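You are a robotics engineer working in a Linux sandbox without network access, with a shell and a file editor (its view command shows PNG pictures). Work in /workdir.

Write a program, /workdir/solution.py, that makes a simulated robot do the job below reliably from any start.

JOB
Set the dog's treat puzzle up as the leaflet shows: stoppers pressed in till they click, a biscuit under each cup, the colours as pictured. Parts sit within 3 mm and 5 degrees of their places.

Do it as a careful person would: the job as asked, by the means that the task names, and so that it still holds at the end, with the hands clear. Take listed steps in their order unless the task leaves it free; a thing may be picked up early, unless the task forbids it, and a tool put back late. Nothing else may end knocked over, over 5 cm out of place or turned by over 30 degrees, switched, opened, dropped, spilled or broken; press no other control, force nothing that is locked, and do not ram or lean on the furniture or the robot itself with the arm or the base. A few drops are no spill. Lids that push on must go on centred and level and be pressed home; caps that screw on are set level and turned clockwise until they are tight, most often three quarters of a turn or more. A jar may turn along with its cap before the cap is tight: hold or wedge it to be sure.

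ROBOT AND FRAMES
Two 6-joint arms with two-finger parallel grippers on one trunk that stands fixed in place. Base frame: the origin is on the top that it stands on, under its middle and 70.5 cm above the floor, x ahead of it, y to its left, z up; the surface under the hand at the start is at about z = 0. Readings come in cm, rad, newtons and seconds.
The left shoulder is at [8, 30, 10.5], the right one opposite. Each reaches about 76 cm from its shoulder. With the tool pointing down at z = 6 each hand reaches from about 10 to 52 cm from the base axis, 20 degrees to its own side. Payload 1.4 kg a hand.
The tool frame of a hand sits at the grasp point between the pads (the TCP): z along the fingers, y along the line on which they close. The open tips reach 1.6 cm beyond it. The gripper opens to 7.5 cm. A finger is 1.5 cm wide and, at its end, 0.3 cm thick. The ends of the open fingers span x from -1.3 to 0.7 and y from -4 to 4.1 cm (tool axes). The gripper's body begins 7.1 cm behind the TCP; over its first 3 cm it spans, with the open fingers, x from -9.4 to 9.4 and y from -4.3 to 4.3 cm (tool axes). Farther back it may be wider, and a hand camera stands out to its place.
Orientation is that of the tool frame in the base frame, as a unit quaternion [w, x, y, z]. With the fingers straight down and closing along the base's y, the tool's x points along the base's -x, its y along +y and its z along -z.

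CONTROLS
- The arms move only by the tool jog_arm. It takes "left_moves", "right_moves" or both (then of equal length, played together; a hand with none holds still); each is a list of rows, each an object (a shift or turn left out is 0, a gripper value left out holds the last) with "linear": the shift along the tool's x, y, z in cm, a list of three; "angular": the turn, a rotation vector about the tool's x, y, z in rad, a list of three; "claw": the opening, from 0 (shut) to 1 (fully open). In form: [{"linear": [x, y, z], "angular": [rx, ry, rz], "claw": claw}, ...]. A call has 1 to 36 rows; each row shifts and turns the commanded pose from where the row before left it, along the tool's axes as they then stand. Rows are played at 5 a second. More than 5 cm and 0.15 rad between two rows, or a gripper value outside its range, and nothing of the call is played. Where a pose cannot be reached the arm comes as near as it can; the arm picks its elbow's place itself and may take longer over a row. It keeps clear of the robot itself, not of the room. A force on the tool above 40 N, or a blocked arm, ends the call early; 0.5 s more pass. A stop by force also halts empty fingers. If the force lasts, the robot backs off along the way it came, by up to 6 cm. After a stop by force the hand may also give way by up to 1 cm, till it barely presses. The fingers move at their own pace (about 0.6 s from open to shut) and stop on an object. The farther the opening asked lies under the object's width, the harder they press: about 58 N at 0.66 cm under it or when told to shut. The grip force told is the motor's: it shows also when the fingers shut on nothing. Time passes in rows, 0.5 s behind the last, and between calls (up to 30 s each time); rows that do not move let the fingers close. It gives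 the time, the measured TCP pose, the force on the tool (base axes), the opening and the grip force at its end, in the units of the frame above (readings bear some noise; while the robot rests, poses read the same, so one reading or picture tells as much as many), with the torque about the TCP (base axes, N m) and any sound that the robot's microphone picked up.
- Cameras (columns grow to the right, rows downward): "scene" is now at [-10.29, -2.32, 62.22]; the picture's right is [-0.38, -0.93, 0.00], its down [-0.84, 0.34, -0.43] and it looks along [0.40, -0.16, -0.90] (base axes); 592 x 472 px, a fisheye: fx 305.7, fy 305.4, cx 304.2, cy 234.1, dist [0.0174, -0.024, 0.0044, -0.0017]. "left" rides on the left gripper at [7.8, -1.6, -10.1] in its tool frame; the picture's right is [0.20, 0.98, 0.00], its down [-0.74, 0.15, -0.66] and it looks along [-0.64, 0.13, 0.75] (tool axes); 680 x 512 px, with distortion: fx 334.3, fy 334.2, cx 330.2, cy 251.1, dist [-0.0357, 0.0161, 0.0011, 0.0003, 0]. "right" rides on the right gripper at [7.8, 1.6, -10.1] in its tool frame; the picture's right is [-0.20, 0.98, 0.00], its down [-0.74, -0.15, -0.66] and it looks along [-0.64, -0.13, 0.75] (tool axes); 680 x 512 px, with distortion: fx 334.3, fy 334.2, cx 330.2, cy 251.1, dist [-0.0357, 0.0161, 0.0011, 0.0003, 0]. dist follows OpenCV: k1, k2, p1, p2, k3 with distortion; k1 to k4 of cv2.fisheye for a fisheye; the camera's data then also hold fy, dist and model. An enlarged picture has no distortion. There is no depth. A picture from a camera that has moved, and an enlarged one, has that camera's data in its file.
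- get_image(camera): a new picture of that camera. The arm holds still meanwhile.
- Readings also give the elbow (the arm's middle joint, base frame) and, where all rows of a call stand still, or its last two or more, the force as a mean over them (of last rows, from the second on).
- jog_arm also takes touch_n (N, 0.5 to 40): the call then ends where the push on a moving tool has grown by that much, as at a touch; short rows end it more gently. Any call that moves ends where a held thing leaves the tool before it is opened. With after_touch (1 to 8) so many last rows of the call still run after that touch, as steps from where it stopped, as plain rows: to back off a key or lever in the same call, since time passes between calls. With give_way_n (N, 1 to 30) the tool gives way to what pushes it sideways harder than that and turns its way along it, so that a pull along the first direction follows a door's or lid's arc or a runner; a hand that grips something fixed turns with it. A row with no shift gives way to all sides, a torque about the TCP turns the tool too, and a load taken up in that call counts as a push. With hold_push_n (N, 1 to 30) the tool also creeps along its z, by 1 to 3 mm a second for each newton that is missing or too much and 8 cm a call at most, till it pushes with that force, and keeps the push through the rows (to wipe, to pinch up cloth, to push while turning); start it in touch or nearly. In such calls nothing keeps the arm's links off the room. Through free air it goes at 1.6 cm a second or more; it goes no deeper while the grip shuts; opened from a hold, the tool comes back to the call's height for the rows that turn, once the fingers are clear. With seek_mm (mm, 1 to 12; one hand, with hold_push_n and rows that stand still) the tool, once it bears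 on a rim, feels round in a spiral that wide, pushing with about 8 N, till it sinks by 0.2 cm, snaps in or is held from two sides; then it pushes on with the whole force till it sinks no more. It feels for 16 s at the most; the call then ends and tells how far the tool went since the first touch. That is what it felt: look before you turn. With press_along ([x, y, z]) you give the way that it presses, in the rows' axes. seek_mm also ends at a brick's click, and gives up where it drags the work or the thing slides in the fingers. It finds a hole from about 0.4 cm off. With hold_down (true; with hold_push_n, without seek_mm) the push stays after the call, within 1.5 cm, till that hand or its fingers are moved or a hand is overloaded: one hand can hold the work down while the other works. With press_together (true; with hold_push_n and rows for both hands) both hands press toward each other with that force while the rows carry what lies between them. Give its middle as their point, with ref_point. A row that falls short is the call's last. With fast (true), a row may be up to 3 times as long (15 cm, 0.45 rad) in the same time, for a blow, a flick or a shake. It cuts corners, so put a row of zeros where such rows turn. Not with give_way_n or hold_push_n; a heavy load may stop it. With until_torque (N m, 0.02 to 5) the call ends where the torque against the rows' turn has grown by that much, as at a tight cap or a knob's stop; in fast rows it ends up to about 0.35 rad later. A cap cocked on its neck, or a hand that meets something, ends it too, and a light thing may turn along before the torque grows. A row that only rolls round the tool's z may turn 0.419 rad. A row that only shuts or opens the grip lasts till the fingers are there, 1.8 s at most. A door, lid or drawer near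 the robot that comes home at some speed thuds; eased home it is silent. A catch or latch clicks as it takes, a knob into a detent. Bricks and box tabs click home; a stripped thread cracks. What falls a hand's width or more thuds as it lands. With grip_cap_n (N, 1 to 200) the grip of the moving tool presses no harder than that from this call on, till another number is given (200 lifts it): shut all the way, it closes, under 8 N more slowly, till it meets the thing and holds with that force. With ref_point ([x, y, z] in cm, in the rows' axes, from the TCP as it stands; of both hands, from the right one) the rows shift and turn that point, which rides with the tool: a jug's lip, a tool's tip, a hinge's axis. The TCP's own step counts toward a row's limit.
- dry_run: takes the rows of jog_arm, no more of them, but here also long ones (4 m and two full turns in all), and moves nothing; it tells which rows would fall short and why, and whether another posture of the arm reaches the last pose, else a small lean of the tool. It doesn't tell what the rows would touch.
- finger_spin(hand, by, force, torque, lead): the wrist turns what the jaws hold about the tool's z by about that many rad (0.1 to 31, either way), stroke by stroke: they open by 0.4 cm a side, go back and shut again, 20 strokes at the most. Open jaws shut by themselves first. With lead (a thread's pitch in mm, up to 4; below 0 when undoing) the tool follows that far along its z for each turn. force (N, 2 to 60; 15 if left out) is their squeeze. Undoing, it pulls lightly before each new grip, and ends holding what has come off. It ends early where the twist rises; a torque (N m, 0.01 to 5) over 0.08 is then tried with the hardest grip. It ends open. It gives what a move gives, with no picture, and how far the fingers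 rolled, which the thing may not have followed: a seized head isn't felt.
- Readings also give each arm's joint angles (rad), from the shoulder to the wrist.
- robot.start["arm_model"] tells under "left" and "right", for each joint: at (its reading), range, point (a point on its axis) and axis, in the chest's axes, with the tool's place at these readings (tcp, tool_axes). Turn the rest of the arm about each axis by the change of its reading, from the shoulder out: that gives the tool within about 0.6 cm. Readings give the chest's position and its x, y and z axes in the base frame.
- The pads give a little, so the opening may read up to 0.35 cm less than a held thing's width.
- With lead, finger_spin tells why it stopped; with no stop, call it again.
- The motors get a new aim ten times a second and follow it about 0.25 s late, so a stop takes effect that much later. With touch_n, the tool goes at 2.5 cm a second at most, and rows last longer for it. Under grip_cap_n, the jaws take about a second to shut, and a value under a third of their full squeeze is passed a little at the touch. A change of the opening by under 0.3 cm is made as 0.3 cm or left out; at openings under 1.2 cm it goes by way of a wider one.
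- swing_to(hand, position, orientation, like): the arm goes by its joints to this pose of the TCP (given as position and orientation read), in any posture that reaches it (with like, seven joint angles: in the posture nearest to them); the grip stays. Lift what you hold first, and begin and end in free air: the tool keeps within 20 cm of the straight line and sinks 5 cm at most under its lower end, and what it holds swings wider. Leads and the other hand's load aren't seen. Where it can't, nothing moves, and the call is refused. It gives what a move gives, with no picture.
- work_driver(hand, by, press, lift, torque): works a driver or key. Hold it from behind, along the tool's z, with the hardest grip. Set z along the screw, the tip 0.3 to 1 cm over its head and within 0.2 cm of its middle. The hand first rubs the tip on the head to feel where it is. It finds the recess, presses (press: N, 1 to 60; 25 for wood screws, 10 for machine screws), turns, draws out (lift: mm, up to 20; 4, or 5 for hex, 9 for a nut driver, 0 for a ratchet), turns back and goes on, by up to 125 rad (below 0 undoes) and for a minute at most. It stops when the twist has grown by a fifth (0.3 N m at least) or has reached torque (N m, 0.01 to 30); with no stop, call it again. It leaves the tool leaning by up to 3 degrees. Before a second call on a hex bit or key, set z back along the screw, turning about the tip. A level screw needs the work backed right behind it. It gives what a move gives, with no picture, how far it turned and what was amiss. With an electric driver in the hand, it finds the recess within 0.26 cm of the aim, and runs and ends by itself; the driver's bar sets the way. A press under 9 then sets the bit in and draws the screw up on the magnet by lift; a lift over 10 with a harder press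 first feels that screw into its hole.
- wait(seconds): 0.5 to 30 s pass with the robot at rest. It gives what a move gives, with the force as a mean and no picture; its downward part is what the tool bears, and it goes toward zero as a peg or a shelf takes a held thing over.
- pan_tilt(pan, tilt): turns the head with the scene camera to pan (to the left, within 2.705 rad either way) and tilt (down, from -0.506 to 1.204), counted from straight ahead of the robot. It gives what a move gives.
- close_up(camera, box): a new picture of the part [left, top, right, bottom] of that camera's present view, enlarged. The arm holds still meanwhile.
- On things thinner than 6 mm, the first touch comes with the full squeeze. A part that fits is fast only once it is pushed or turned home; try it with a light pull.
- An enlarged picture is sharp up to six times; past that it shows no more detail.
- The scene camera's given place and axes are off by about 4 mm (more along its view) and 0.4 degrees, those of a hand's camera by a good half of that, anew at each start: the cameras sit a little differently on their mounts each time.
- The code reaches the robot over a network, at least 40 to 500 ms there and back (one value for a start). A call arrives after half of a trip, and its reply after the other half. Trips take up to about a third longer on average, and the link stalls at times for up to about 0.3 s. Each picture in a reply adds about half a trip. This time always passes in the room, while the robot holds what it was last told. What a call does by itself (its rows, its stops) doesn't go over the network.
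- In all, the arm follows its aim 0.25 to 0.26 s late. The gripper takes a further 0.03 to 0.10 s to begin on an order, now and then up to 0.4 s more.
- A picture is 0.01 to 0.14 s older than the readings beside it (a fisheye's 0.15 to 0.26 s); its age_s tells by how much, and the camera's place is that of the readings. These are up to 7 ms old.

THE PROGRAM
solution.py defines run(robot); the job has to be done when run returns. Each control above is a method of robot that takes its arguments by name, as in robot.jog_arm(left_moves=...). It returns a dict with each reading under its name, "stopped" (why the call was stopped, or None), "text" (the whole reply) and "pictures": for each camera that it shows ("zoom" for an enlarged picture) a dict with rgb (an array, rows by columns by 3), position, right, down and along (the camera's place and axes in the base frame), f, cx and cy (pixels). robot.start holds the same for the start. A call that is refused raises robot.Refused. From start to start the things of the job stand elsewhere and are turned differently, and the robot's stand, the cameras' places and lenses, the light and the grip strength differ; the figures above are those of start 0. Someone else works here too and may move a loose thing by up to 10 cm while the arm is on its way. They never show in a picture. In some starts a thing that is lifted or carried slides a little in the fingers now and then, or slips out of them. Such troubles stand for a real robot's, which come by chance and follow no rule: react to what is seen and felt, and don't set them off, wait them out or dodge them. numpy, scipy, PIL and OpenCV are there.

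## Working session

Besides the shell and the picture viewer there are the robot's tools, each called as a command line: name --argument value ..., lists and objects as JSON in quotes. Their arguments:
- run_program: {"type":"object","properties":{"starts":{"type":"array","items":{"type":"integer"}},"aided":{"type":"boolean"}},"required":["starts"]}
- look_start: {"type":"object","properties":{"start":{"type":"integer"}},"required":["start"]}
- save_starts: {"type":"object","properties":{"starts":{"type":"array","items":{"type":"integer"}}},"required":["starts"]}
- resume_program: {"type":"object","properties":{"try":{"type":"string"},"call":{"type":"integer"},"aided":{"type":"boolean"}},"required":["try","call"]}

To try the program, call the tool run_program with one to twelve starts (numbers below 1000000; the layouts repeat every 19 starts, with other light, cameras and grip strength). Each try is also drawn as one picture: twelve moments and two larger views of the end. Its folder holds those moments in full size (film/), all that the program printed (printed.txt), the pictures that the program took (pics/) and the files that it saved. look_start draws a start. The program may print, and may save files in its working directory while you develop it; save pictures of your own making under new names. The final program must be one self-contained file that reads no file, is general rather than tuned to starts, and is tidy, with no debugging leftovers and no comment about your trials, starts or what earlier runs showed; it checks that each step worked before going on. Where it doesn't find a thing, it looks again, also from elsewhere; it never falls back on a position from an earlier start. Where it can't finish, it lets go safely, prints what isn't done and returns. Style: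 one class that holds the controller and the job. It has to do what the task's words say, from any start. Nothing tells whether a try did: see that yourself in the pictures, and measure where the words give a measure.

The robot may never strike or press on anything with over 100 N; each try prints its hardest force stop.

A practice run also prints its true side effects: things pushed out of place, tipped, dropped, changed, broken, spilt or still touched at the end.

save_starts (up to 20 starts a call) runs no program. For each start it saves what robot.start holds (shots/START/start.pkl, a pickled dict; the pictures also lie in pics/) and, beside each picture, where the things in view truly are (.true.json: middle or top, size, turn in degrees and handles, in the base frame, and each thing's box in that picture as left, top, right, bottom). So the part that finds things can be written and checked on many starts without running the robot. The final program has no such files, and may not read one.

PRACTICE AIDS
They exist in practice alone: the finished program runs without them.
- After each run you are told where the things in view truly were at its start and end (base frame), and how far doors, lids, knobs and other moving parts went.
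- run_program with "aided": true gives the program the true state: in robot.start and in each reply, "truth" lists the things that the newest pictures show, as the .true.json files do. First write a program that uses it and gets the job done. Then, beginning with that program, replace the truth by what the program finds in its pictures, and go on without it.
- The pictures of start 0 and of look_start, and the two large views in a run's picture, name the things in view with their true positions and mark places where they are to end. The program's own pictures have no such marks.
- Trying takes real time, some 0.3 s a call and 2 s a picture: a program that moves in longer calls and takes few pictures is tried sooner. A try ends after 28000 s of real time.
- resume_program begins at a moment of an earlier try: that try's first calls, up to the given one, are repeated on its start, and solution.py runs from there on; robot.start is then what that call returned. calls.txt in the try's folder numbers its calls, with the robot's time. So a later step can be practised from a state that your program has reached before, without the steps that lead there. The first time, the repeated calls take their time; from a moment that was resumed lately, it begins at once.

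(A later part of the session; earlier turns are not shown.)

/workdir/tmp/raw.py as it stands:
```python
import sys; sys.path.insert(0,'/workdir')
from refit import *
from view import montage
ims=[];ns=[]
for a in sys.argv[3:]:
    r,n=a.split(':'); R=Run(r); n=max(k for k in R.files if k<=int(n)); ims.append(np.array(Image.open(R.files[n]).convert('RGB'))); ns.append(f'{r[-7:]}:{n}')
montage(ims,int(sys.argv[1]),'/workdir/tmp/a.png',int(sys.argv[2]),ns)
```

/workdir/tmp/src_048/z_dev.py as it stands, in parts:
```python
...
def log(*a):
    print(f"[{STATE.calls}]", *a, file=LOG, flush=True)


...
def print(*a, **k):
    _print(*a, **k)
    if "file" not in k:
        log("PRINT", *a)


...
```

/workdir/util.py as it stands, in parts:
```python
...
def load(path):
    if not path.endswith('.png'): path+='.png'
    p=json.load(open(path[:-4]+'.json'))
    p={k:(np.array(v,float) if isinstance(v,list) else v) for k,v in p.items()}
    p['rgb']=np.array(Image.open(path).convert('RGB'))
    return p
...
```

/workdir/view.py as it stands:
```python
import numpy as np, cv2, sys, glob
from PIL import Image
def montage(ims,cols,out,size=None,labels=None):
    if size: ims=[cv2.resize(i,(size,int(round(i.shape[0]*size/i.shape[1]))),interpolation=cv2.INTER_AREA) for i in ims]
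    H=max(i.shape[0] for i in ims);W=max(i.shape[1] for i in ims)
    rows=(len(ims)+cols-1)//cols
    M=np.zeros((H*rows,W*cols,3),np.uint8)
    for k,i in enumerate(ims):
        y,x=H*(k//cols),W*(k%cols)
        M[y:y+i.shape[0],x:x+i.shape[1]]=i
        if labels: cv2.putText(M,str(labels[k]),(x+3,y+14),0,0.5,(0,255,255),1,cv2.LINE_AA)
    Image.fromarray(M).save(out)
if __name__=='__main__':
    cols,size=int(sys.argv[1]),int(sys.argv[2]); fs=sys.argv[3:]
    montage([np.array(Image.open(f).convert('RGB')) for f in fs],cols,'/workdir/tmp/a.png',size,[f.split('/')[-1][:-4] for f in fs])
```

```bash
cd /workdir && cat src/z_dev.py; cat tmp/lad.py; cat lg.sh sm.sh
```

```text
# ======== development only
import pickle, time, traceback
from PIL import Image
np.set_printoptions(precision=2, suppress=True, linewidth=200)
LOG = open("log.txt", "w")
STATE = SimpleNamespace(calls=0, fits=[], rgb={}, t=0.0, quiet=False, pics=[], draw={}, replies=[], results=[], truth=None)


def log(*a):
    print(f"[{STATE.calls}]", *a, file=LOG, flush=True)


def D6(d):
    return np.r_[d[:3], np.degrees(d[3:])]


class Proxy:
    def __init__(self, robot):
        self._r, self.start, self.Refused = robot, robot.start, robot.Refused

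    def __getattr__(self, name):
        def call(**kw):
            STATE.calls += 1
            r = getattr(self._r, name)(**kw)
            STATE.replies.append((STATE.calls, name, kw, {k: v for k, v in r.items() if k not in ("pictures", "text")}))
            if r.get("pictures") and "truth" in r and STATE.truth:
                log("TRUTH", [(t["name"], t["centre"]) for t in r["truth"] if STATE.truth in t["name"]])
            if r.get("pictures"):
                STATE.pics.append(STATE.calls)
            if name == "jog_arm":
                h = "left" if "left_moves" in kw else "right"
                extra = [l for l in r["text"].split("\n") if not l.startswith(("left_", "right_", "time_s", "chest", "head", "left joints", "right joints"))]
                log("jog", h, len(kw[h + "_moves"]), {k: v for k, v in kw.items() if "moves" not in k and k != "press_along"}, "t", r["time_s"], "P", r[h + "_position"], "F", r[h + "_ft_force"], "gap", r[h + "_finger_gap"], r[h + "_gripper_force"], *[e[:100 if e.startswith("stopped") else 300] for e in extra], *["KEY:" + k[:30] for k in r if not k.startswith(("left", "right", "chest", "head", "time")) and k not in ("text", "stopped", "pictures")])
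            return r
        return call


_make_view, _fit = make_view, fit


def make_view(picture):
    v = _make_view(picture)
    v.n = STATE.calls
    v.pic = {k: x for k, x in picture.items() if k != "rgb"}
    return v


def fit(view, part, guess, spread, reach, others=(), starts=None, pivot=None, tries=1):
    r = _fit(view, part, guess, spread, reach, others, starts, pivot, tries)
    STATE.results = STATE.results[-3:] + [r]
    views, start = [view], starts[0] if starts and len(starts) < 5 else None
    name = getattr(part, "name", "fingers")
    if not STATE.quiet:
        r.share = clarity(view, part, r.T, others)
        if r.share > 0.6 or pivot is not None or tries == 5: log("  fit", name, "clear %.2f score %.2f sight %.2f" % (r.share, r.score, r.sight), "col %.2f" % (colour_match(views[0], part, r.T, others) if part.colours else 0), "at", r.T[:3, 3], "yaw %.1f tilt %.1f" % (heading(r.T), tilt(r.T)), "d", D6(difference(guess if start is None else start, r.T)))
        for v in views:
            s, o, _ = visible_edges(part, r.T, v.T[:3, 3])
            k = in_sight(v, carry(r.T, s[:, :3]), others); s, o = s[k], o[k]
            STATE.draw.setdefault(v.n, []).append((project(v, carry(r.T, s[:, :3])).astype(np.float32), o, r.share))
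        STATE.fits.append(dict(views=[(v.n, v.T, [(float(h.solids[2].corners[:, 1].min() * 2), T) for h, T in v.hiders]) for v in views], part=name, nsolids=len(part.solids), starts=starts, tries=tries, guess=guess, spread=spread, reach=reach, start=start, pivot=pivot, T=r.T, share=r.share,
                               others=[(getattr(k, "name", None), T) for k, T in others]))
    return r


STATES, RESUME, DROPS, STOP_AT, RANDOM_DROPS = {}, None, {}, 99, 0


class Dev(TreatPuzzle):
    def prepare(self):
        if not RESUME:
            return super().prepare()
        s = RESUME
        for arm, a in zip(self.arms, s["arms"]):
            vars(arm).update(a)
        self.note(self.first)
        self.head_mount = s["head"]
        self.board, self.leaflet = SimpleNamespace(kind=BOARD, T=s["board"]), SimpleNamespace(kind=LEAFLET, T=s["leaflet"])
        self.steps = [(KINDS[n], seat) for n, seat in s["steps"]]
        self.loose = [SimpleNamespace(kind=KINDS[n], T=T, fallen=f, views=[]) for n, T, f in s["loose"]]
        self.placed = [SimpleNamespace(kind=self.steps[i][0], seat=self.steps[i][1], hangs=h) for i, h in s["placed"]]
        self.trays = [((RIM_WITH_RACK, RIM)[i], T) for i, T in s["trays"]]
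        self.sure, self.tries = s["sure"], s["tries"]
        self.drop = s["drop"] and (self.arms[s["drop"][0]], *s["drop"][1:])

    def save(self, tries):
        start = dict(self.robot.start)
        start["pictures"] = {k: {**p, "rgb": np.zeros_like(p["rgb"])} for k, p in start["pictures"].items()}
        start.pop("truth", None)
        STATE.start = getattr(STATE, "start", start)
        STATES[STATE.calls] = dict(
            calls=STATE.calls, start=STATE.start, head=self.head_mount, board=self.board.T, leaflet=self.leaflet.T,
            arms=[dict(offsets=a.offsets, base=a.base, mount=a.mount, parked=a.parked) for a in self.arms],
            steps=[(k.name, s) for k, s in self.steps], loose=[(i.kind.name, i.T, i.fallen) for i in self.loose],
            trays=[(0 if k is RIM_WITH_RACK else 1, T) for k, T in self.trays], sure=self.sure, tries=tries,
            drop=self.drop and (int(self.drop[0] is self.arms[1]), *self.drop[1:]),
            placed=[(next(n for n, (k, s) in enumerate(self.steps) if k is i.kind and s is i.seat), i.hangs) for i in self.placed])

    def advance(self):
        self.save(0)
        kind, seat = self.undone()[0]
        if len(self.placed) >= STOP_AT:
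            raise KeyError("stop here")
        log("STEP", kind.name, seat[:3, 3], "tries", self.tries)
        super().advance()

    def recover(self):
        if not any(a.held for a in self.arms):
            self.save(self.tries - 1)
        log("RECOVER")
        super().recover()
        self.report()

    def report(self):
        log("KNOWN missing", dict(self.missing()), "trays", [(T[:2, 3], round(heading(T))) for k, T in self.trays])
        for i in self.loose:
            if i.fallen:
                log("KNOWN", i.kind.name, carry(i.T, i.kind.middle), "axis", i.T[:3, 2])

    def survey(self, fallen):
        t = time.time()
        super().survey(fallen)
        log("SURVEY %.0fs" % (time.time() - t), dict(self.missing()), [(k is RIM, T[:2, 3], round(heading(T))) for k, T in self.trays])

    def put(self, arm, seat):
        n = len(self.placed)
        if DROPS.get(n):
            share, z, spin = DROPS[n].pop(0)
            item, kind, goal = arm.held, arm.held.kind, self.board.T @ seat
            grasp = SimpleNamespace(T=inverse(item.grip), width=item.width)
            _, twist = self.best_turn(arm, kind, goal, grasp, 0.8, kind.hover, [], False)
            up, across, down = self.route(arm, solve(arm, shift(z=kind.hover) @ goal @ twist @ grasp.T), gripper(arm.gap, arm.side))
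            path = up + across[:1 + int(len(across) * share)]
            path += glide(arm, path[-1], shift(z=z) @ tool_at(arm, path[-1]) @ turn(Y * -spin * DEG), margin=0.1)
            self.jog(arm, rows_along(arm, path))
            T = tool_at(arm) @ item.grip
            log("DROP", kind.name, carry(T, kind.middle), "low %.1f tilt %.0f" % (lowest(kind, T), tilt(T)))
            self.set_gap(arm, 7.5)
        super().put(arm, seat)

    def misplaced(self, view, item):
        n = len(STATE.fits)
        r = super().misplaced(view, item)
        snug, free = STATE.results[-2:]
        log("CONFIRM", item.kind.name, D6(difference(STATE.fits[-1]["guess"], free.T)), "MISPLACED" if r else "", "snug %.2f sight %.2f gain %.2f" % (snug.share, snug.sight, free.score - snug.score))
        return r

    def offset(self, arm, goal):
        o = super().offset(arm, goal)
        if o != getattr(STATE, "o", None):
            log("  OFFSET %.2f %.2f" % o, D6(difference(goal, tool_at(arm) @ arm.held.grip)))
        STATE.o = o
        return o

    def measure_held(self, arm, view):
        STATE.quiet, taken = True, arm.held.taken
        try:
            T = super().measure_held(arm, view)
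        finally:
            STATE.quiet = False
            fit_held(view, arm.held.kind, tool_at(arm), [arm.held.grip], self.things())
        if arm.held.taken is not taken:
            D = inverse(taken) @ arm.held.taken
            log("SLID", arm.held.kind.name, D[:3, 3], np.degrees(rotvec(D)))
        return T

    def calibrate(self, arm):
        super().calibrate(arm)
        log("calibrated", arm.name, np.degrees(arm.offsets), arm.base, (inverse(arm.read_mount) @ arm.mount)[:3, 3])

    def plan(self, item, seat):
        t = time.time()
        arm, grasp = super().plan(item, seat)
        T = item.T @ grasp.T
        log("PLAN", "" if grasp.direct else "DETOUR", item.kind.name, item.T[:3, 3], arm.name, "yaw %.0f lean %.0f" % (wrap(heading(T) + 180), 180 - tilt(T)), "%.1fs" % (time.time() - t))
        return arm, grasp

    def set_down(self, arm):
        log("SET DOWN", arm.held.kind.name)
        super().set_down(arm)
        log("SET DOWN at", self.drop[1], "rest tilt %.0f" % tilt(self.loose[-1].T))

    def measure(self, arm, seat):
        held, goal = super().measure(arm, seat)
        log("MEASURE", arm.held.kind.name, "off", D6(difference(goal, held)), "grip", D6(difference(arm.held.taken, arm.held.grip)))
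        return held, goal


_print = print


def print(*a, **k):
    _print(*a, **k)
    if "file" not in k:
        log("PRINT", *a)


def run(robot):
    t = time.time()
    try:
        proxy = Proxy(robot)
        if RESUME:
            proxy.start = RESUME["start"]
            STATE.calls = RESUME["calls"]
        if RANDOM_DROPS and not RESUME:
            rng = np.random.default_rng(int(robot.start["pictures"]["scene"]["rgb"].sum()) + RANDOM_DROPS)
            for group in ([0, 1, 2, 3, 4], [5, 6], [7, 8, 9], [10, 11, 12]):
                DROPS[int(rng.choice(group))] = [(float(rng.uniform(0.05, 0.85)), 0, float(rng.uniform(-5, 15)))]
            log("DROPS", DROPS)
        job = Dev(proxy)
        job.first = robot.start
        job.run()
    except Exception:
        log(traceback.format_exc())
        print(traceback.format_exc()[-200:])
    finally:
        print("calls", STATE.calls, "real %.0f s, cpu %.0f s" % (time.time() - t, time.process_time()))
        pickle.dump((STATE.fits, STATE.draw, STATE.pics), open("fits.pkl", "wb"))
        pickle.dump(STATE.replies, open("replies.pkl", "wb"))
        pickle.dump(STATES, open("states.pkl", "wb"))
import pickle,glob,sys,numpy as np
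for d in sorted(glob.glob('/workdir/runs/04[3-9]_start*')+glob.glob('/workdir/runs/05*_start*')):
    try: R=pickle.load(open(d+'/replies.pkl','rb'))
    except Exception: continue
    seqs=[];last=-9
    for n,name,kw,r in R:
        if name=='jog_arm' and kw.get('grip_cap_n')==200:
            h='left' if 'left_moves' in kw else 'right'
            if n!=last+1: seqs.append([])
            last=n; seqs[-1].append('%.2f/%.1f%s'%(r[h+'_finger_gap'],r[h+'_gripper_force'],'X' if 'crash' in r.get('heard','') else ''))
    if seqs: print(d[14:],' | '.join(' '.join(s) for s in seqs))
#!/bin/bash
# lg.sh run from to [pattern] : part of a log
f=$(ls -d /workdir/runs/$1 /workdir/runs/$1* 2>/dev/null | head -1)/log.txt
awk -v a=$2 -v b=$3 'match($0,/^\[[0-9]+\]/){n=substr($0,2,RLENGTH-2)+0; if(n>=a&&n<=b)print}' $f | grep -E "${4:-.}" | sed 's/ *\]/]/g; s/\[ */[/g; s/  */ /g' | cut -c1-${W:-210}
#!/bin/bash
# sm.sh RUN : summary of all tries of a run
for d in /workdir/runs/$1*; do
 echo "== $(basename $d) steps $(grep -c STEP $d/log.txt) confirms $(grep -c CONFIRM $d/log.txt)"
 grep -E "PRINT|SLID|heard: [^s]|stopped in|Error" $d/log.txt | sed 's/ *\]/]/g; s/\[ */[/g; s/  */ /g; s/KEY.*//' | cut -c1-${W:-200}
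 grep CONFIRM $d/log.txt | sed 's/\[ */[/g' | python3 -c "
import sys,re,numpy as np
for l in sys.stdin:
    v=np.array(l.split('[')[2].split(']')[0].split(),float)
    if np.abs(v[:3]).max()>0.25 or np.abs(v[3:]).max()>2.5: print(l.strip())"
 grep MEASURE $d/log.txt | python3 -c "
import sys,re,numpy as np
for l in sys.stdin:
    v=np.array(l.split('grip [')[1].split(']')[0].split(),float)
    if np.abs(v[:3]).max()>0.45 or np.abs(v[3:]).max()>4: print(l.split(' off')[0],'grip',v)"
done
```

```bash
cd /workdir && python3 tmp/lad.py; ls runs | tail -40
```

```text
043_start14 3.12/0.1 2.89/3.8 | 2.89/1.6 2.85/4.7 | 2.89/1.5 2.85/4.4
043_start15 2.90/0.0 2.87/3.8 | 2.89/1.1 2.86/4.8 | 2.88/1.3 2.86/4.1
043_start16 2.88/0.4 2.86/4.0 | 2.88/1.1 2.86/4.8 | 2.88/1.9 2.86/4.3
043_start17 2.88/0.3 2.86/4.4 | 3.10/0.1 2.86/3.8
043_start6 3.10/0.0 2.85/4.1 | 2.88/1.2 2.85/4.2 | 2.88/1.0 2.85/4.5
044_start12 2.88/0.6 2.86/4.6 | 2.88/0.3 2.86/4.2
044_start17 2.88/0.7 2.86/4.3 | 2.88/1.5 2.86/4.0 | 2.88/1.0 2.86/4.2
045_start1 3.10/0.1 2.86/3.2
045_start12 2.88/0.4 2.84/3.6 | 2.90/0.1 2.86/3.5
045_start17 2.90/0.1 2.86/2.6 | 2.88/1.4 2.86/4.9
045_start2 3.11/0.1 2.85/2.8 | 2.89/0.6 2.85/5.0
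046_start12 3.10/0.1 2.84/3.8 | 2.88/1.7 2.84/4.2 | 2.88/1.5 2.84/4.4
046_start13 2.89/0.7 2.86/3.9 | 2.89/1.3 2.86/3.7 | 2.88/0.7 2.85/4.3
046_start8 3.10/0.1 2.85/3.5 | 2.88/1.6 2.85/4.4 | 2.88/1.5 2.85/4.5
047_start0 3.11/0.1 3.02/0.0 2.91/0.1 2.82/15.3 | 3.11/0.0 3.02/0.1 2.91/0.1 2.82/15.5 | 2.91/2.4 2.85/3.0 | 3.09/0.0 2.86/3.8 | 2.89/0.2 2.86/3.9 | 2.89/0.8 2.86/4.8
047_start7 2.91/0.0 2.85/3.2 | 2.88/1.4 2.85/5.2
048_start0 2.89/0.1 2.86/3.7 | 2.89/0.9 2.86/4.7 | 2.87/0.8 2.86/5.1 | 2.90/0.1 2.86/3.7
048_start15 3.11/0.1 3.01/0.0 2.92/0.0 2.81/13.7 | 2.92/1.9 3.01/0.1 2.74/0.1X 2.83/0.0 | 3.13/0.1 3.04/0.1 2.93/0.1 2.83/0.1
048_start3 3.11/0.1 2.86/3.7 | 2.88/1.3 2.86/4.7 | 2.90/0.9 2.86/4.0 | 2.88/1.1 2.86/3.8
048_start4 2.91/0.4 2.86/3.8
048_start7 2.88/0.9 2.85/3.4 | 2.91/0.2 3.00/0.0 2.73/0.2X 2.85/0.0
040_start4
040_start6
040_start7
040_start8
040_start9
041_start4
042_start10
042_start11
042_start6
042_start7
042_start8
042_start9
043_start12
043_start13
043_start14
043_start15
043_start16
043_start17
043_start6
043_start8
044_start12
044_start17
045_start1
045_start12
045_start17
045_start2
046_start12
046_start13
046_start17
046_start8
047_start0
047_start15
047_start4
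047_start7
048_start0
048_start10
048_start15
048_start3
048_start4
048_start7
```

```bash
cd /workdir && cat > solution.py <<'EOF'
def run(robot):
    def go(*gaps):
        rows = [row for g in gaps for row in ({"claw": g / 7.5}, {})] + [{}]
        r = robot.jog_arm(left_moves=rows, grip_cap_n=200)
        return r["left_finger_gap"]
    out = open("gaps.txt", "w")
    for step in (0.12, 0.16, 0.19, 0.22, 0.25, 0.28, 0.31, 0.35):
        for g in (3.15, 3.05, 2.95):
            line = []
            for rep in range(3):
                a = go(g + 0.8, g)
                b = go(g - step)
                c = go(g + 0.8, g, g - step)
                line.append("%.2f>%.2f (%.2f)" % (a, b, c))
            print("step", step, "from", g, *line, file=out, flush=True)
    print("done")
EOF
```

```text
(no output)
```

run_program --starts '[0]'

```text
start 0: the program ran to its end; ended at 414 s after 216 calls; force stops 0; side effects: none; picture: runs/049_start0/film.png
truly, at the start (base frame, cm): puzzle board middle [29.7, -8.5, 1.2], turned -82.0 degrees; puzzle upright middle [36.0, -34.5, 7.6], turned -91.0 degrees; puzzle upright middle [35.9, -42.0, 7.6], turned -91.0 degrees; puzzle upright middle [35.8, -49.5, 7.6], turned -91.0 degrees; treat bottle middle [26.0, -35.7, 4.7], turned -91.0 degrees; treat bottle middle [25.9, -48.1, 4.7], turned -91.0 degrees; dog biscuit middle [23.2, 35.0, 1.3], turned -84.0 degrees; hiding cup middle [35.5, 27.2, 3.3], turned -84.0 degrees; dog biscuit middle [23.8, 28.8, 1.3], turned -84.0 degrees; hiding cup middle [36.3, 18.9, 3.3], turned -84.0 degrees; dog biscuit middle [24.4, 22.7, 1.3], turned -84.0 degrees; hiding cup middle [34.7, 35.5, 3.3], turned -84.0 degrees; bottle stopper middle [23.5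, 14.9, 1.4], turned -84.0 degrees; bottle stopper middle [30.9, 13.2, 1.4], turned -84.0 degrees; treat tray middle [29.8, 24.1, 0.6], turned -84.0 degrees; treat puzzle leaflet middle [53.7, 18.8, 13.3], turned -90.0 degrees
truly, at the end (base frame, cm): puzzle board middle [29.7, -8.5, 1.2], turned -82.0 degrees; puzzle upright middle [36.0, -34.5, 7.6], turned -91.0 degrees; puzzle upright middle [35.9, -42.0, 7.6], turned -91.0 degrees; puzzle upright middle [35.8, -49.5, 7.6], turned -91.0 degrees; treat bottle middle [26.0, -35.7, 4.7], turned -91.0 degrees; treat bottle middle [25.9, -48.1, 4.7], turned -91.0 degrees; dog biscuit middle [23.2, 35.0, 1.3], turned -84.0 degrees; hiding cup middle [35.5, 27.2, 3.3], turned -84.0 degrees; dog biscuit middle [23.8, 28.8, 1.3], turned -84.0 degrees; hiding cup middle [36.3, 18.9, 3.3], turned -84.0 degrees; dog biscuit middle [24.4, 22.7, 1.3], turned -84.0 degrees; hiding cup middle [34.7, 35.5, 3.3], turned -84.0 degrees; bottle stopper middle [23.5, 14.9, 1.4], turned -84.0 degrees; bottle stopper middle [30.9, 13.2, 1.4], turned -84.0 degrees; treat tray middle [29.8, 24.1, 0.6], turned -84.0 degrees; treat puzzle leaflet middle [53.7, 18.8, 13.3], turned -90.0 degrees
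done
```

```bash
cd /workdir && cat runs/049_start0/gaps.txt
```

```text
step 0.12 from 3.15 3.20>3.20 (3.20) 3.20>3.20 (3.20) 3.20>3.20 (3.20)
step 0.12 from 3.05 3.09>3.09 (3.09) 3.09>3.09 (3.09) 3.09>3.09 (3.09)
step 0.12 from 2.95 2.90>2.90 (2.90) 2.90>2.90 (2.90) 2.90>2.90 (2.90)
step 0.16 from 3.15 3.20>2.90 (2.90) 3.20>2.90 (2.90) 3.20>2.90 (2.90)
step 0.16 from 3.05 3.09>2.79 (2.79) 3.09>2.79 (2.79) 3.09>2.79 (2.79)
step 0.16 from 2.95 2.90>2.90 (2.90) 2.90>2.90 (2.90) 2.90>2.90 (2.90)
step 0.19 from 3.15 3.20>2.90 (2.90) 3.20>2.90 (2.90) 3.20>2.90 (2.90)
step 0.19 from 3.05 3.09>2.79 (2.79) 3.09>2.79 (2.79) 3.09>2.79 (2.79)
step 0.19 from 2.95 2.90>2.90 (2.90) 2.90>2.90 (2.90) 2.90>2.90 (2.90)
step 0.22 from 3.15 3.20>2.90 (2.90) 3.20>2.90 (2.90) 3.20>2.90 (2.90)
step 0.22 from 3.05 3.09>2.79 (2.79) 3.09>2.79 (2.79) 3.09>2.79 (2.79)
step 0.22 from 2.95 2.90>2.90 (2.90) 2.90>2.90 (2.90) 2.90>2.90 (2.90)
step 0.25 from 3.15 3.20>2.90 (2.90) 3.20>2.90 (2.90) 3.20>2.90 (2.90)
step 0.25 from 3.05 3.09>2.79 (2.79) 3.09>2.79 (2.79) 3.09>2.79 (2.79)
step 0.25 from 2.95 2.90>2.60 (2.60) 2.90>2.60 (2.60) 2.90>2.60 (2.60)
step 0.28 from 3.15 3.20>2.90 (2.90) 3.20>2.90 (2.90) 3.20>2.90 (2.90)
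step 0.28 from 3.05 3.09>2.79 (2.79) 3.09>2.79 (2.79) 3.09>2.79 (2.79)
step 0.28 from 2.95 2.90>2.60 (2.60) 2.90>2.60 (2.60) 2.90>2.60 (2.60)
step 0.31 from 3.15 3.20>2.79 (2.79) 3.20>2.79 (2.79) 3.20>2.79 (2.79)
step 0.31 from 3.05 3.09>2.70 (2.70) 3.09>2.70 (2.70) 3.09>2.70 (2.70)
step 0.31 from 2.95 2.90>2.60 (2.60) 2.90>2.60 (2.60) 2.90>2.60 (2.60)
step 0.35 from 3.15 3.20>2.79 (2.79) 3.20>2.79 (2.79) 3.20>2.79 (2.79)
step 0.35 from 3.05 3.09>2.70 (2.70) 3.09>2.70 (2.70) 3.09>2.70 (2.70)
step 0.35 from 2.95 2.90>2.60 (2.60) 2.90>2.60 (2.60) 2.90>2.60 (2.60)
```

```bash
cd /workdir && W=190 ./lg.sh 048_start7 0 2000 "STEP|PLAN|DROP|SET DOWN|PRINT|KNOWN|SLID" | head -80
```

```text
[0] DROPS {4: [(0.548912444061109, 0, -2.076633731066948)], 6: [(0.052887075885894766, 0, -3.5791781397268196)], 9: [(0.30760621861070464, 0, 8.335927634185015)], 12: [(0.11650886440427506, 
[34] STEP upright [5. 8.3 0.9] tries 1
[34] PLAN upright [37.98 -38.32 0.27] right yaw -0 lean 22 0.1s
[59] STEP upright [5. 0. 0.9] tries 1
[59] PLAN upright [37.68 -45.71 0.46] right yaw -1 lean 22 0.1s
[85] STEP upright [5. -8.3 0.9] tries 1
[85] PLAN upright [37.97 -53.63 0.13] right yaw -0 lean 23 0.2s
[106] STEP bottle [5. 4.15 13.15] tries 1
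[106] PLAN bottle [27.33 -38.99 7.43] right yaw -91 lean 16 0.2s
[130] STEP bottle [5. -4.15 13.15] tries 1
[130] PLAN bottle [27.2 -51.42 7.4] right yaw -91 lean 16 1.0s
[141] DROP bottle [36.22 -32.24 25.5] low 21.0 tilt 11
[142] PRINT Setback: the bottle has slipped out of the fingers
[158] KNOWN missing {} trays [(array([31.11, 20.62]), 0), (array([32.12, -45.49]), 1)]
[158] KNOWN bottle [42.58 -35.58 3.13] axis [0.25 -0.96 0.13]
[158] STEP bottle [5. -4.15 13.15] tries 2
[158] PLAN DETOUR bottle [43.17 -37.9 3.43] right yaw 104 lean 18 5.5s
[169] SET DOWN bottle
[177] SET DOWN at [14.6 -46.84 6.98] rest tilt 0
[177] STEP bottle [5. -4.15 13.15] tries 3
[177] PLAN bottle [14. -47. 6.66] right yaw -85 lean 15 1.1s
[180] PRINT Setback: no bottle is to be seen where one was expected
[195] KNOWN missing {} trays [(array([31.11, 20.62]), 0), (array([32.12, -45.49]), 1)]
[195] KNOWN bottle [17.49 -41.67 2.09] axis [0.13 0.99 0.]
[195] STEP bottle [5. -4.15 13.15] tries 4
[195] PLAN DETOUR bottle [17.8 -39.28 2.1] right yaw -97 lean 45 4.8s
[206] SET DOWN bottle
[214] SET DOWN at [14.21 -49.96 6.8] rest tilt 0
[214] STEP bottle [5. -4.15 13.15] tries 5
[214] PLAN bottle [14. -50. 6.66] right yaw -71 lean 15 0.7s
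[239] STEP stopper [5. 4.15 14.34] tries 1
[239] PLAN stopper [31.77 9.67 0.14] right yaw 78 lean 15 4.1s
[266] STEP stopper [5. -4.15 14.34] tries 1
[266] PLAN stopper [24.49 12.18 0.18] right yaw 1 lean 15 2.2s
[273] PRINT Setback: the stopper has moved
[287] KNOWN missing {} trays [(array([31.11, 20.62]), 0), (array([32.12, -45.49]), 1)]
[287] KNOWN stopper [31.06 12.55 1.19] axis [0.01 -0.01 1.]
[287] STEP stopper [5. -4.15 14.34] tries 2
[287] PLAN stopper [31.06 12.55 0.21] right yaw 44 lean 22 1.3s
[299] DROP stopper [31.08 11.95 19.73] low 18.6 tilt 5
[300] PRINT Setback: the stopper has slipped out of the fingers
[316] KNOWN missing {} trays [(array([31.11, 20.62]), 0), (array([32.12, -45.49]), 1)]
[316] KNOWN stopper [31.08 12.95 1.17] axis [0.01 -0.01 1.]
[316] STEP stopper [5. -4.15 14.34] tries 3
[316] PLAN stopper [31.07 12.96 0.19] right yaw 45 lean 22 1.5s
[343] STEP biscuit [-5. -8.3 1.52] tries 1
[343] PLAN biscuit [26.35 19.86 -0.06] right yaw 69 lean 29 1.6s
[365] STEP biscuit [-5. 0. 1.52] tries 1
[365] PLAN biscuit [26.24 26.08 0.07] left yaw 12 lean 22 0.9s
[378] PRINT Setback: the fingers missed the biscuit
[392] KNOWN missing {} trays [(array([31.11, 20.62]), 0), (array([32.12, -45.49]), 1)]
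[392] STEP biscuit [-5. 0. 1.52] tries 2
[392] PLAN biscuit [25.51 25.74 0.24] left yaw 6 lean 22 2.3s
[395] PRINT Setback: no biscuit is to be seen where one was expected
[409] KNOWN missing {} trays [(array([31.11, 20.62]), 0), (array([32.12, -45.49]), 1)]
[409] KNOWN biscuit [25.06 -12.19 3.41] axis [-0.24 0.29 0.93]
[409] STEP biscuit [-5. 0. 1.52] tries 3
[409] PLAN biscuit [25.27 -12.45 2.58] right yaw 133 lean 1 2.0s
[412] PRINT Setback: no biscuit is to be seen where one was expected
[426] KNOWN missing {} trays [(array([31.11, 20.62]), 0), (array([32.12, -45.49]), 1)]
[426] KNOWN biscuit [25.06 -12.21 3.37] axis [-0.31 0.05 0.95]
[426] STEP biscuit [-5. 0. 1.52] tries 4
[426] PLAN biscuit [25.33 -12.26 2.51] left yaw -2 lean 40 1.5s
[429] PRINT Setback: no biscuit is to be seen where one was expected
[443] KNOWN missing {} trays [(array([31.11, 20.62]), 0), (array([32.12, -45.49]), 1)]
[443] KNOWN biscuit [25.17 -12.14 3.64] axis [-0.56 -0.08 0.82]
[443] STEP biscuit [-5. 0. 1.52] tries 5
[443] PLAN DETOUR biscuit [25.68 -12.08 2.9] right yaw 8 lean 15 2.5s
[446] PRINT tation.from_matrix
[446] PRINT calls 446 real 3637 s, cpu 1103 s
```

```bash
cd /workdir && python3 - <<'EOF'
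import re,glob,numpy as np
for d in sorted(glob.glob('runs/04[3-8]_start*')):
    v=[]
    for l in open(d+'/log.txt'):
        m=re.match(r'\[(\d+)\]\s+fit biscuit clear ([\d.]+) score (\S+) sight (\S+) col (\S+)',l)
        if m and float(m[2])>0.8 and float(m[3])>0.7: v.append(float(m[5]))
    if v: print(d[5:],len(v),np.percentile(v,[2,10,50,90]).round(2))
EOF
```

```text
046_start12 21 [0.82 0.83 0.89 0.94]
046_start13 16 [0.87 0.88 0.92 0.98]
047_start0 43 [0.85 0.85 0.95 0.97]
047_start15 29 [0.97 0.97 0.98 0.98]
047_start4 39 [0.9  0.9  0.92 0.93]
047_start7 37 [0.41 0.98 0.99 0.99]
048_start0 243 [0.88 0.89 0.96 0.97]
048_start10 29 [0.85 0.85 0.86 0.87]
048_start15 115 [0.33 0.33 0.42 0.98]
048_start3 111 [0.83 0.83 0.95 0.97]
048_start4 20 [0.9  0.91 0.92 0.93]
048_start7 17 [0.98 0.98 0.98 0.99]
```

```bash
cd /workdir && W=200 ./lg.sh 048_start7 158 181 "jog|PRINT|PLAN|SET" ; python3 tmp/raw.py 3 520 048_start7:166 048_start7:168 048_start7:171 048_start7:179 2>&1 | tail -3; python3 - <<'EOF'
import pickle
print([p for p in pickle.load(open('/workdir/runs/048_start7/fits.pkl','rb'))[2] if 155<p<200])
EOF
```

```text
[158] PLAN DETOUR bottle [43.17 -37.9 3.43] right yaw 104 lean 18 5.5s
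[159] jog right 36 {} t 507.2 P [42.15, -38.26, 26.9] F [-0.6, 0.1, -1.1] gap 6.21 0.0
[160] jog right 9 {} t 509.9 P [41.96, -38.24, 10.36] F [-2.8, 1.3, -1.4] gap 6.21 0.0
[162] jog right 1 {} t 541.6 P [41.7, -38.24, 10.11] F [0.5, -0.4, 1.0] gap 6.21 0.1
[163] jog right 4 {'touch_n': 12} t 544.4 P [41.1, -36.92, 5.61] F [1.0, -0.8, 0.9] gap 6.21 0.2
[165] jog right 2 {'touch_n': 10} t 546.9 P [41.35, -36.21, 4.34] F [0.7, 0.1, 0.6] gap 6.21 0.0
[166] jog right 1 {'touch_n': 10} t 548.0 P [41.1, -36.19, 3.8] F [-0.1, -0.8, 0.3] gap 6.21 0.0
[167] jog right 3 {'grip_cap_n': 25} t 550.8 P [41.16, -36.19, 3.72] F [0.2, -1.4, 2.6] gap 4.14 21.8
[168] jog right 3 {} t 552.3 P [41.03, -36.18, 6.05] F [-1.5, 0.7, -0.7] gap 4.14 21.5
[169] SET DOWN bottle
[170] jog right 36 {} t 571.4 P [21.15, -46.26, 13.05] F [0.4, -0.4, -0.4] gap 4.14 22.1
[171] jog right 35 {} t 579.5 P [12.22, -47.53, 11.2] F [-0.2, 1.4, -1.1] gap 4.14 21.6
[173] jog right 4 {'touch_n': 10} t 591.8 P [12.03, -47.4, 5.74] F [0.2, 0.0, 0.1] gap 4.14 21.7
[174] jog right 4 {'touch_n': 6} t 593.5 P [12.1, -47.49, 4.39] F [-0.5, 0.7, -0.1] gap 4.14 22.1
[175] jog right 3 {} t 595.2 P [12.13, -47.47, 4.37] F [-0.2, -0.2, -0.4] gap 5.25 0.1
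[176] jog right 3 {} t 597.0 P [12.13, -47.51, 4.37] F [-1.2, -1.0, 1.2] gap 6.24 0.1
[177] jog right 3 {} t 598.5 P [9.33, -48.31, 6.7] F [1.2, 0.1, -1.0] gap 6.24 0.1
[177] SET DOWN at [14.6 -46.84 6.98] rest tilt 0
[177] PLAN bottle [14. -47. 6.66] right yaw -85 lean 15 1.1s
[178] jog right 36 {} t 607.4 P [12.47, -46.1, 25.7] F [0.9, 0.7, 1.1] gap 6.24 0.1
[179] jog right 7 {} t 609.7 P [12.57, -45.67, 13.47] F [-0.3, -1.6, 1.8] gap 6.24 0.2
[180] PRINT Setback: no bottle is to be seen where one was expected
[181] jog right 3 {} t 642.1 P [12.53, -45.66, 13.42] F [-0.3, -0.4, 0.2] gap 7.23 0.2
[158, 161, 164, 169, 172, 180, 185, 187, 189, 191, 193, 195, 198]
```

```bash
cd /workdir && cat show.py | head -50; python3 show.py 048_start7 3 520 164 169 172 180 198
```

```text
"""show.py run cols size n1 n2 ...  : pictures with the fits drawn in"""
import sys,glob,pickle,numpy as np,cv2
from PIL import Image
from view import montage
run=sorted(glob.glob(f'/workdir/runs/{sys.argv[1]}') or glob.glob(f'/workdir/runs/{sys.argv[1]}*'))[-1]
fits,draw,pics=pickle.load(open(run+'/fits.pkl','rb'))
files=dict(zip(pics,sorted((f for f in glob.glob(run+'/pics/*.png') if '/000_' not in f),key=lambda f:int(f.split('/')[-1].split('_')[0]))))
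ims=[];ns=[]
args=sys.argv[4:] or sorted(draw)
for a in args:
    n=int(str(a).split(':')[0]); box=[int(x) for x in str(a).split(':')[1].split(',')] if ':' in str(a) else None
    k=files[n]
    im=np.array(Image.open(k).convert('RGB')); sc=1; x0=y0=0
    if box: x0,y0,x1,y1=box; sc=int(sys.argv[3])/(x1-x0); im=cv2.resize(im[y0:y1,x0:x1],None,fx=sc,fy=sc,interpolation=cv2.INTER_CUBIC)
    for px,o,s in draw.get(n,[]):
        if s<float(__import__('os').environ.get('MIN',0)): continue
        for u,kk in zip((px-[x0,y0]+.5)*sc-.5,o):
            if abs(u).max()<3000: cv2.circle(im,(int(round(u[0]*16)),int(round(u[1]*16))),11,((0,255,0) if s>.62 else (255,0,255)) if kk else (0,90,255),-1,cv2.LINE_AA,4)
    ims.append(im);ns.append(n)
montage(ims,int(sys.argv[2]),'/workdir/tmp/a.png',int(sys.argv[3]),ns)
```

View /workdir/tmp/a.png

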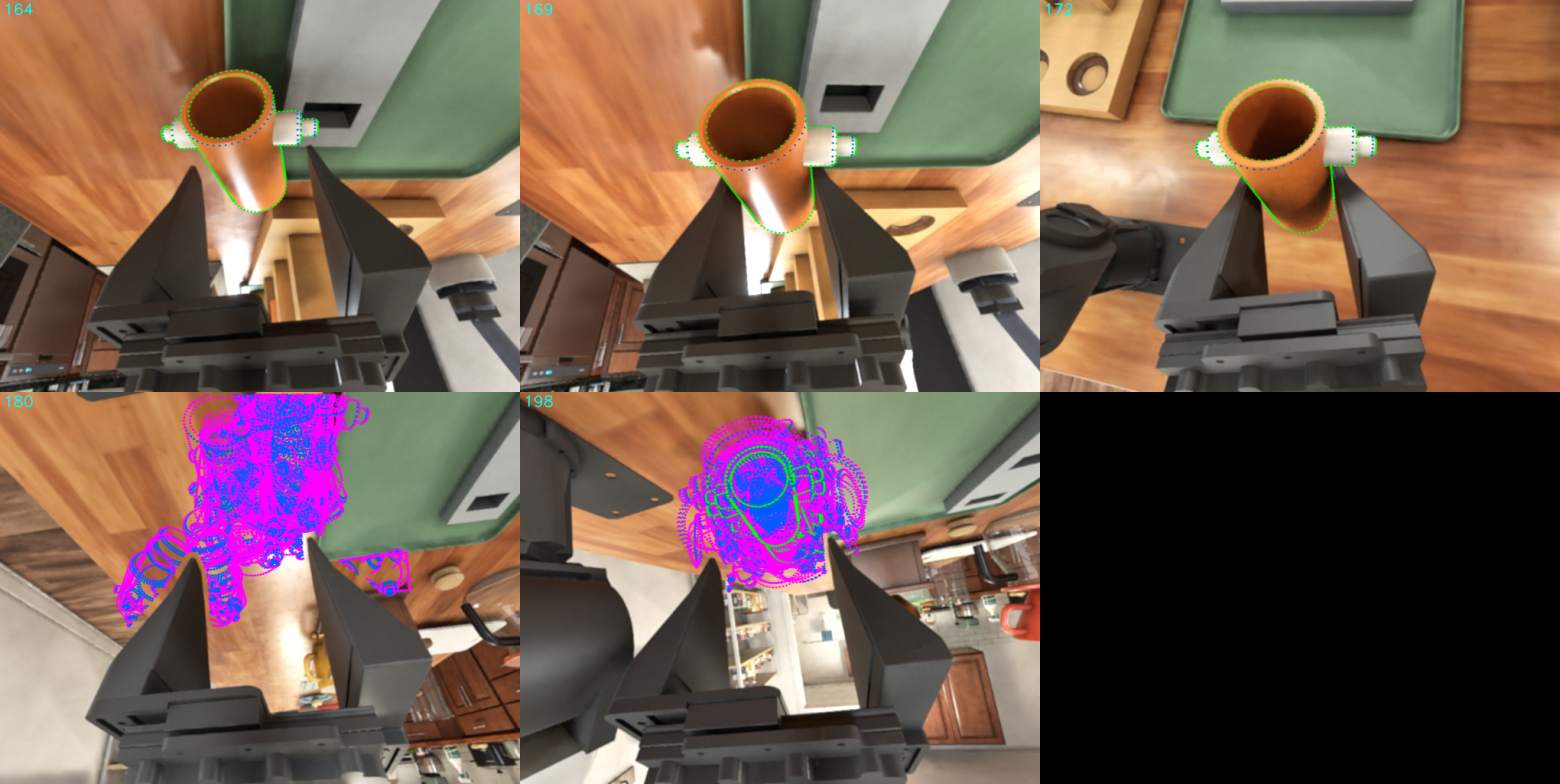

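```bash
cd /workdir && python3 - <<'EOF'
import re,glob,numpy as np,collections
V=collections.defaultdict(list)
for d in sorted(glob.glob('runs/04[0-8]_start*')):
    W=collections.defaultdict(list)
    for l in open(d+'/log.txt'):
        m=re.match(r'\[(\d+)\]\s+fit ([a-z ]+?) clear ([\d.]+) score (\S+) sight (\S+) col (\S+)',l)
        if m and float(m[3])>0.8 and float(m[4])>0.7 and float(m[5])>0.6: W[m[2]].append(float(m[6]))
    for k,v in W.items(): V[k].append(np.percentile(v,10))
for k,v in V.items(): print(k,len(v),np.sort(v)[:8].round(2))
EOF
```

```text
board 7 [0.68 0.87 0.87 0.9  0.91 0.93 0.99]
leaflet 14 [0.74 0.82 0.83 0.83 0.84 0.86 0.94 0.95]
bottle 14 [0.76 0.79 0.81 0.82 0.85 0.85 0.87 0.89]
stopper 14 [0.78 0.88 0.89 0.89 0.9  0.92 0.93 0.93]
biscuit 12 [0.33 0.83 0.85 0.85 0.87 0.88 0.89 0.9 ]
yellow cup 14 [0.74 0.8  0.8  0.8  0.89 0.95 0.96 0.97]
blue cup 8 [0.56 0.84 0.86 0.9  0.92 0.96 0.98 0.98]
red cup 11 [0.52 0.78 0.82 0.84 0.86 0.93 0.94 0.96]
upright 11 [0.89 0.89 0.89 0.9  0.93 0.94 0.94 0.97]
```

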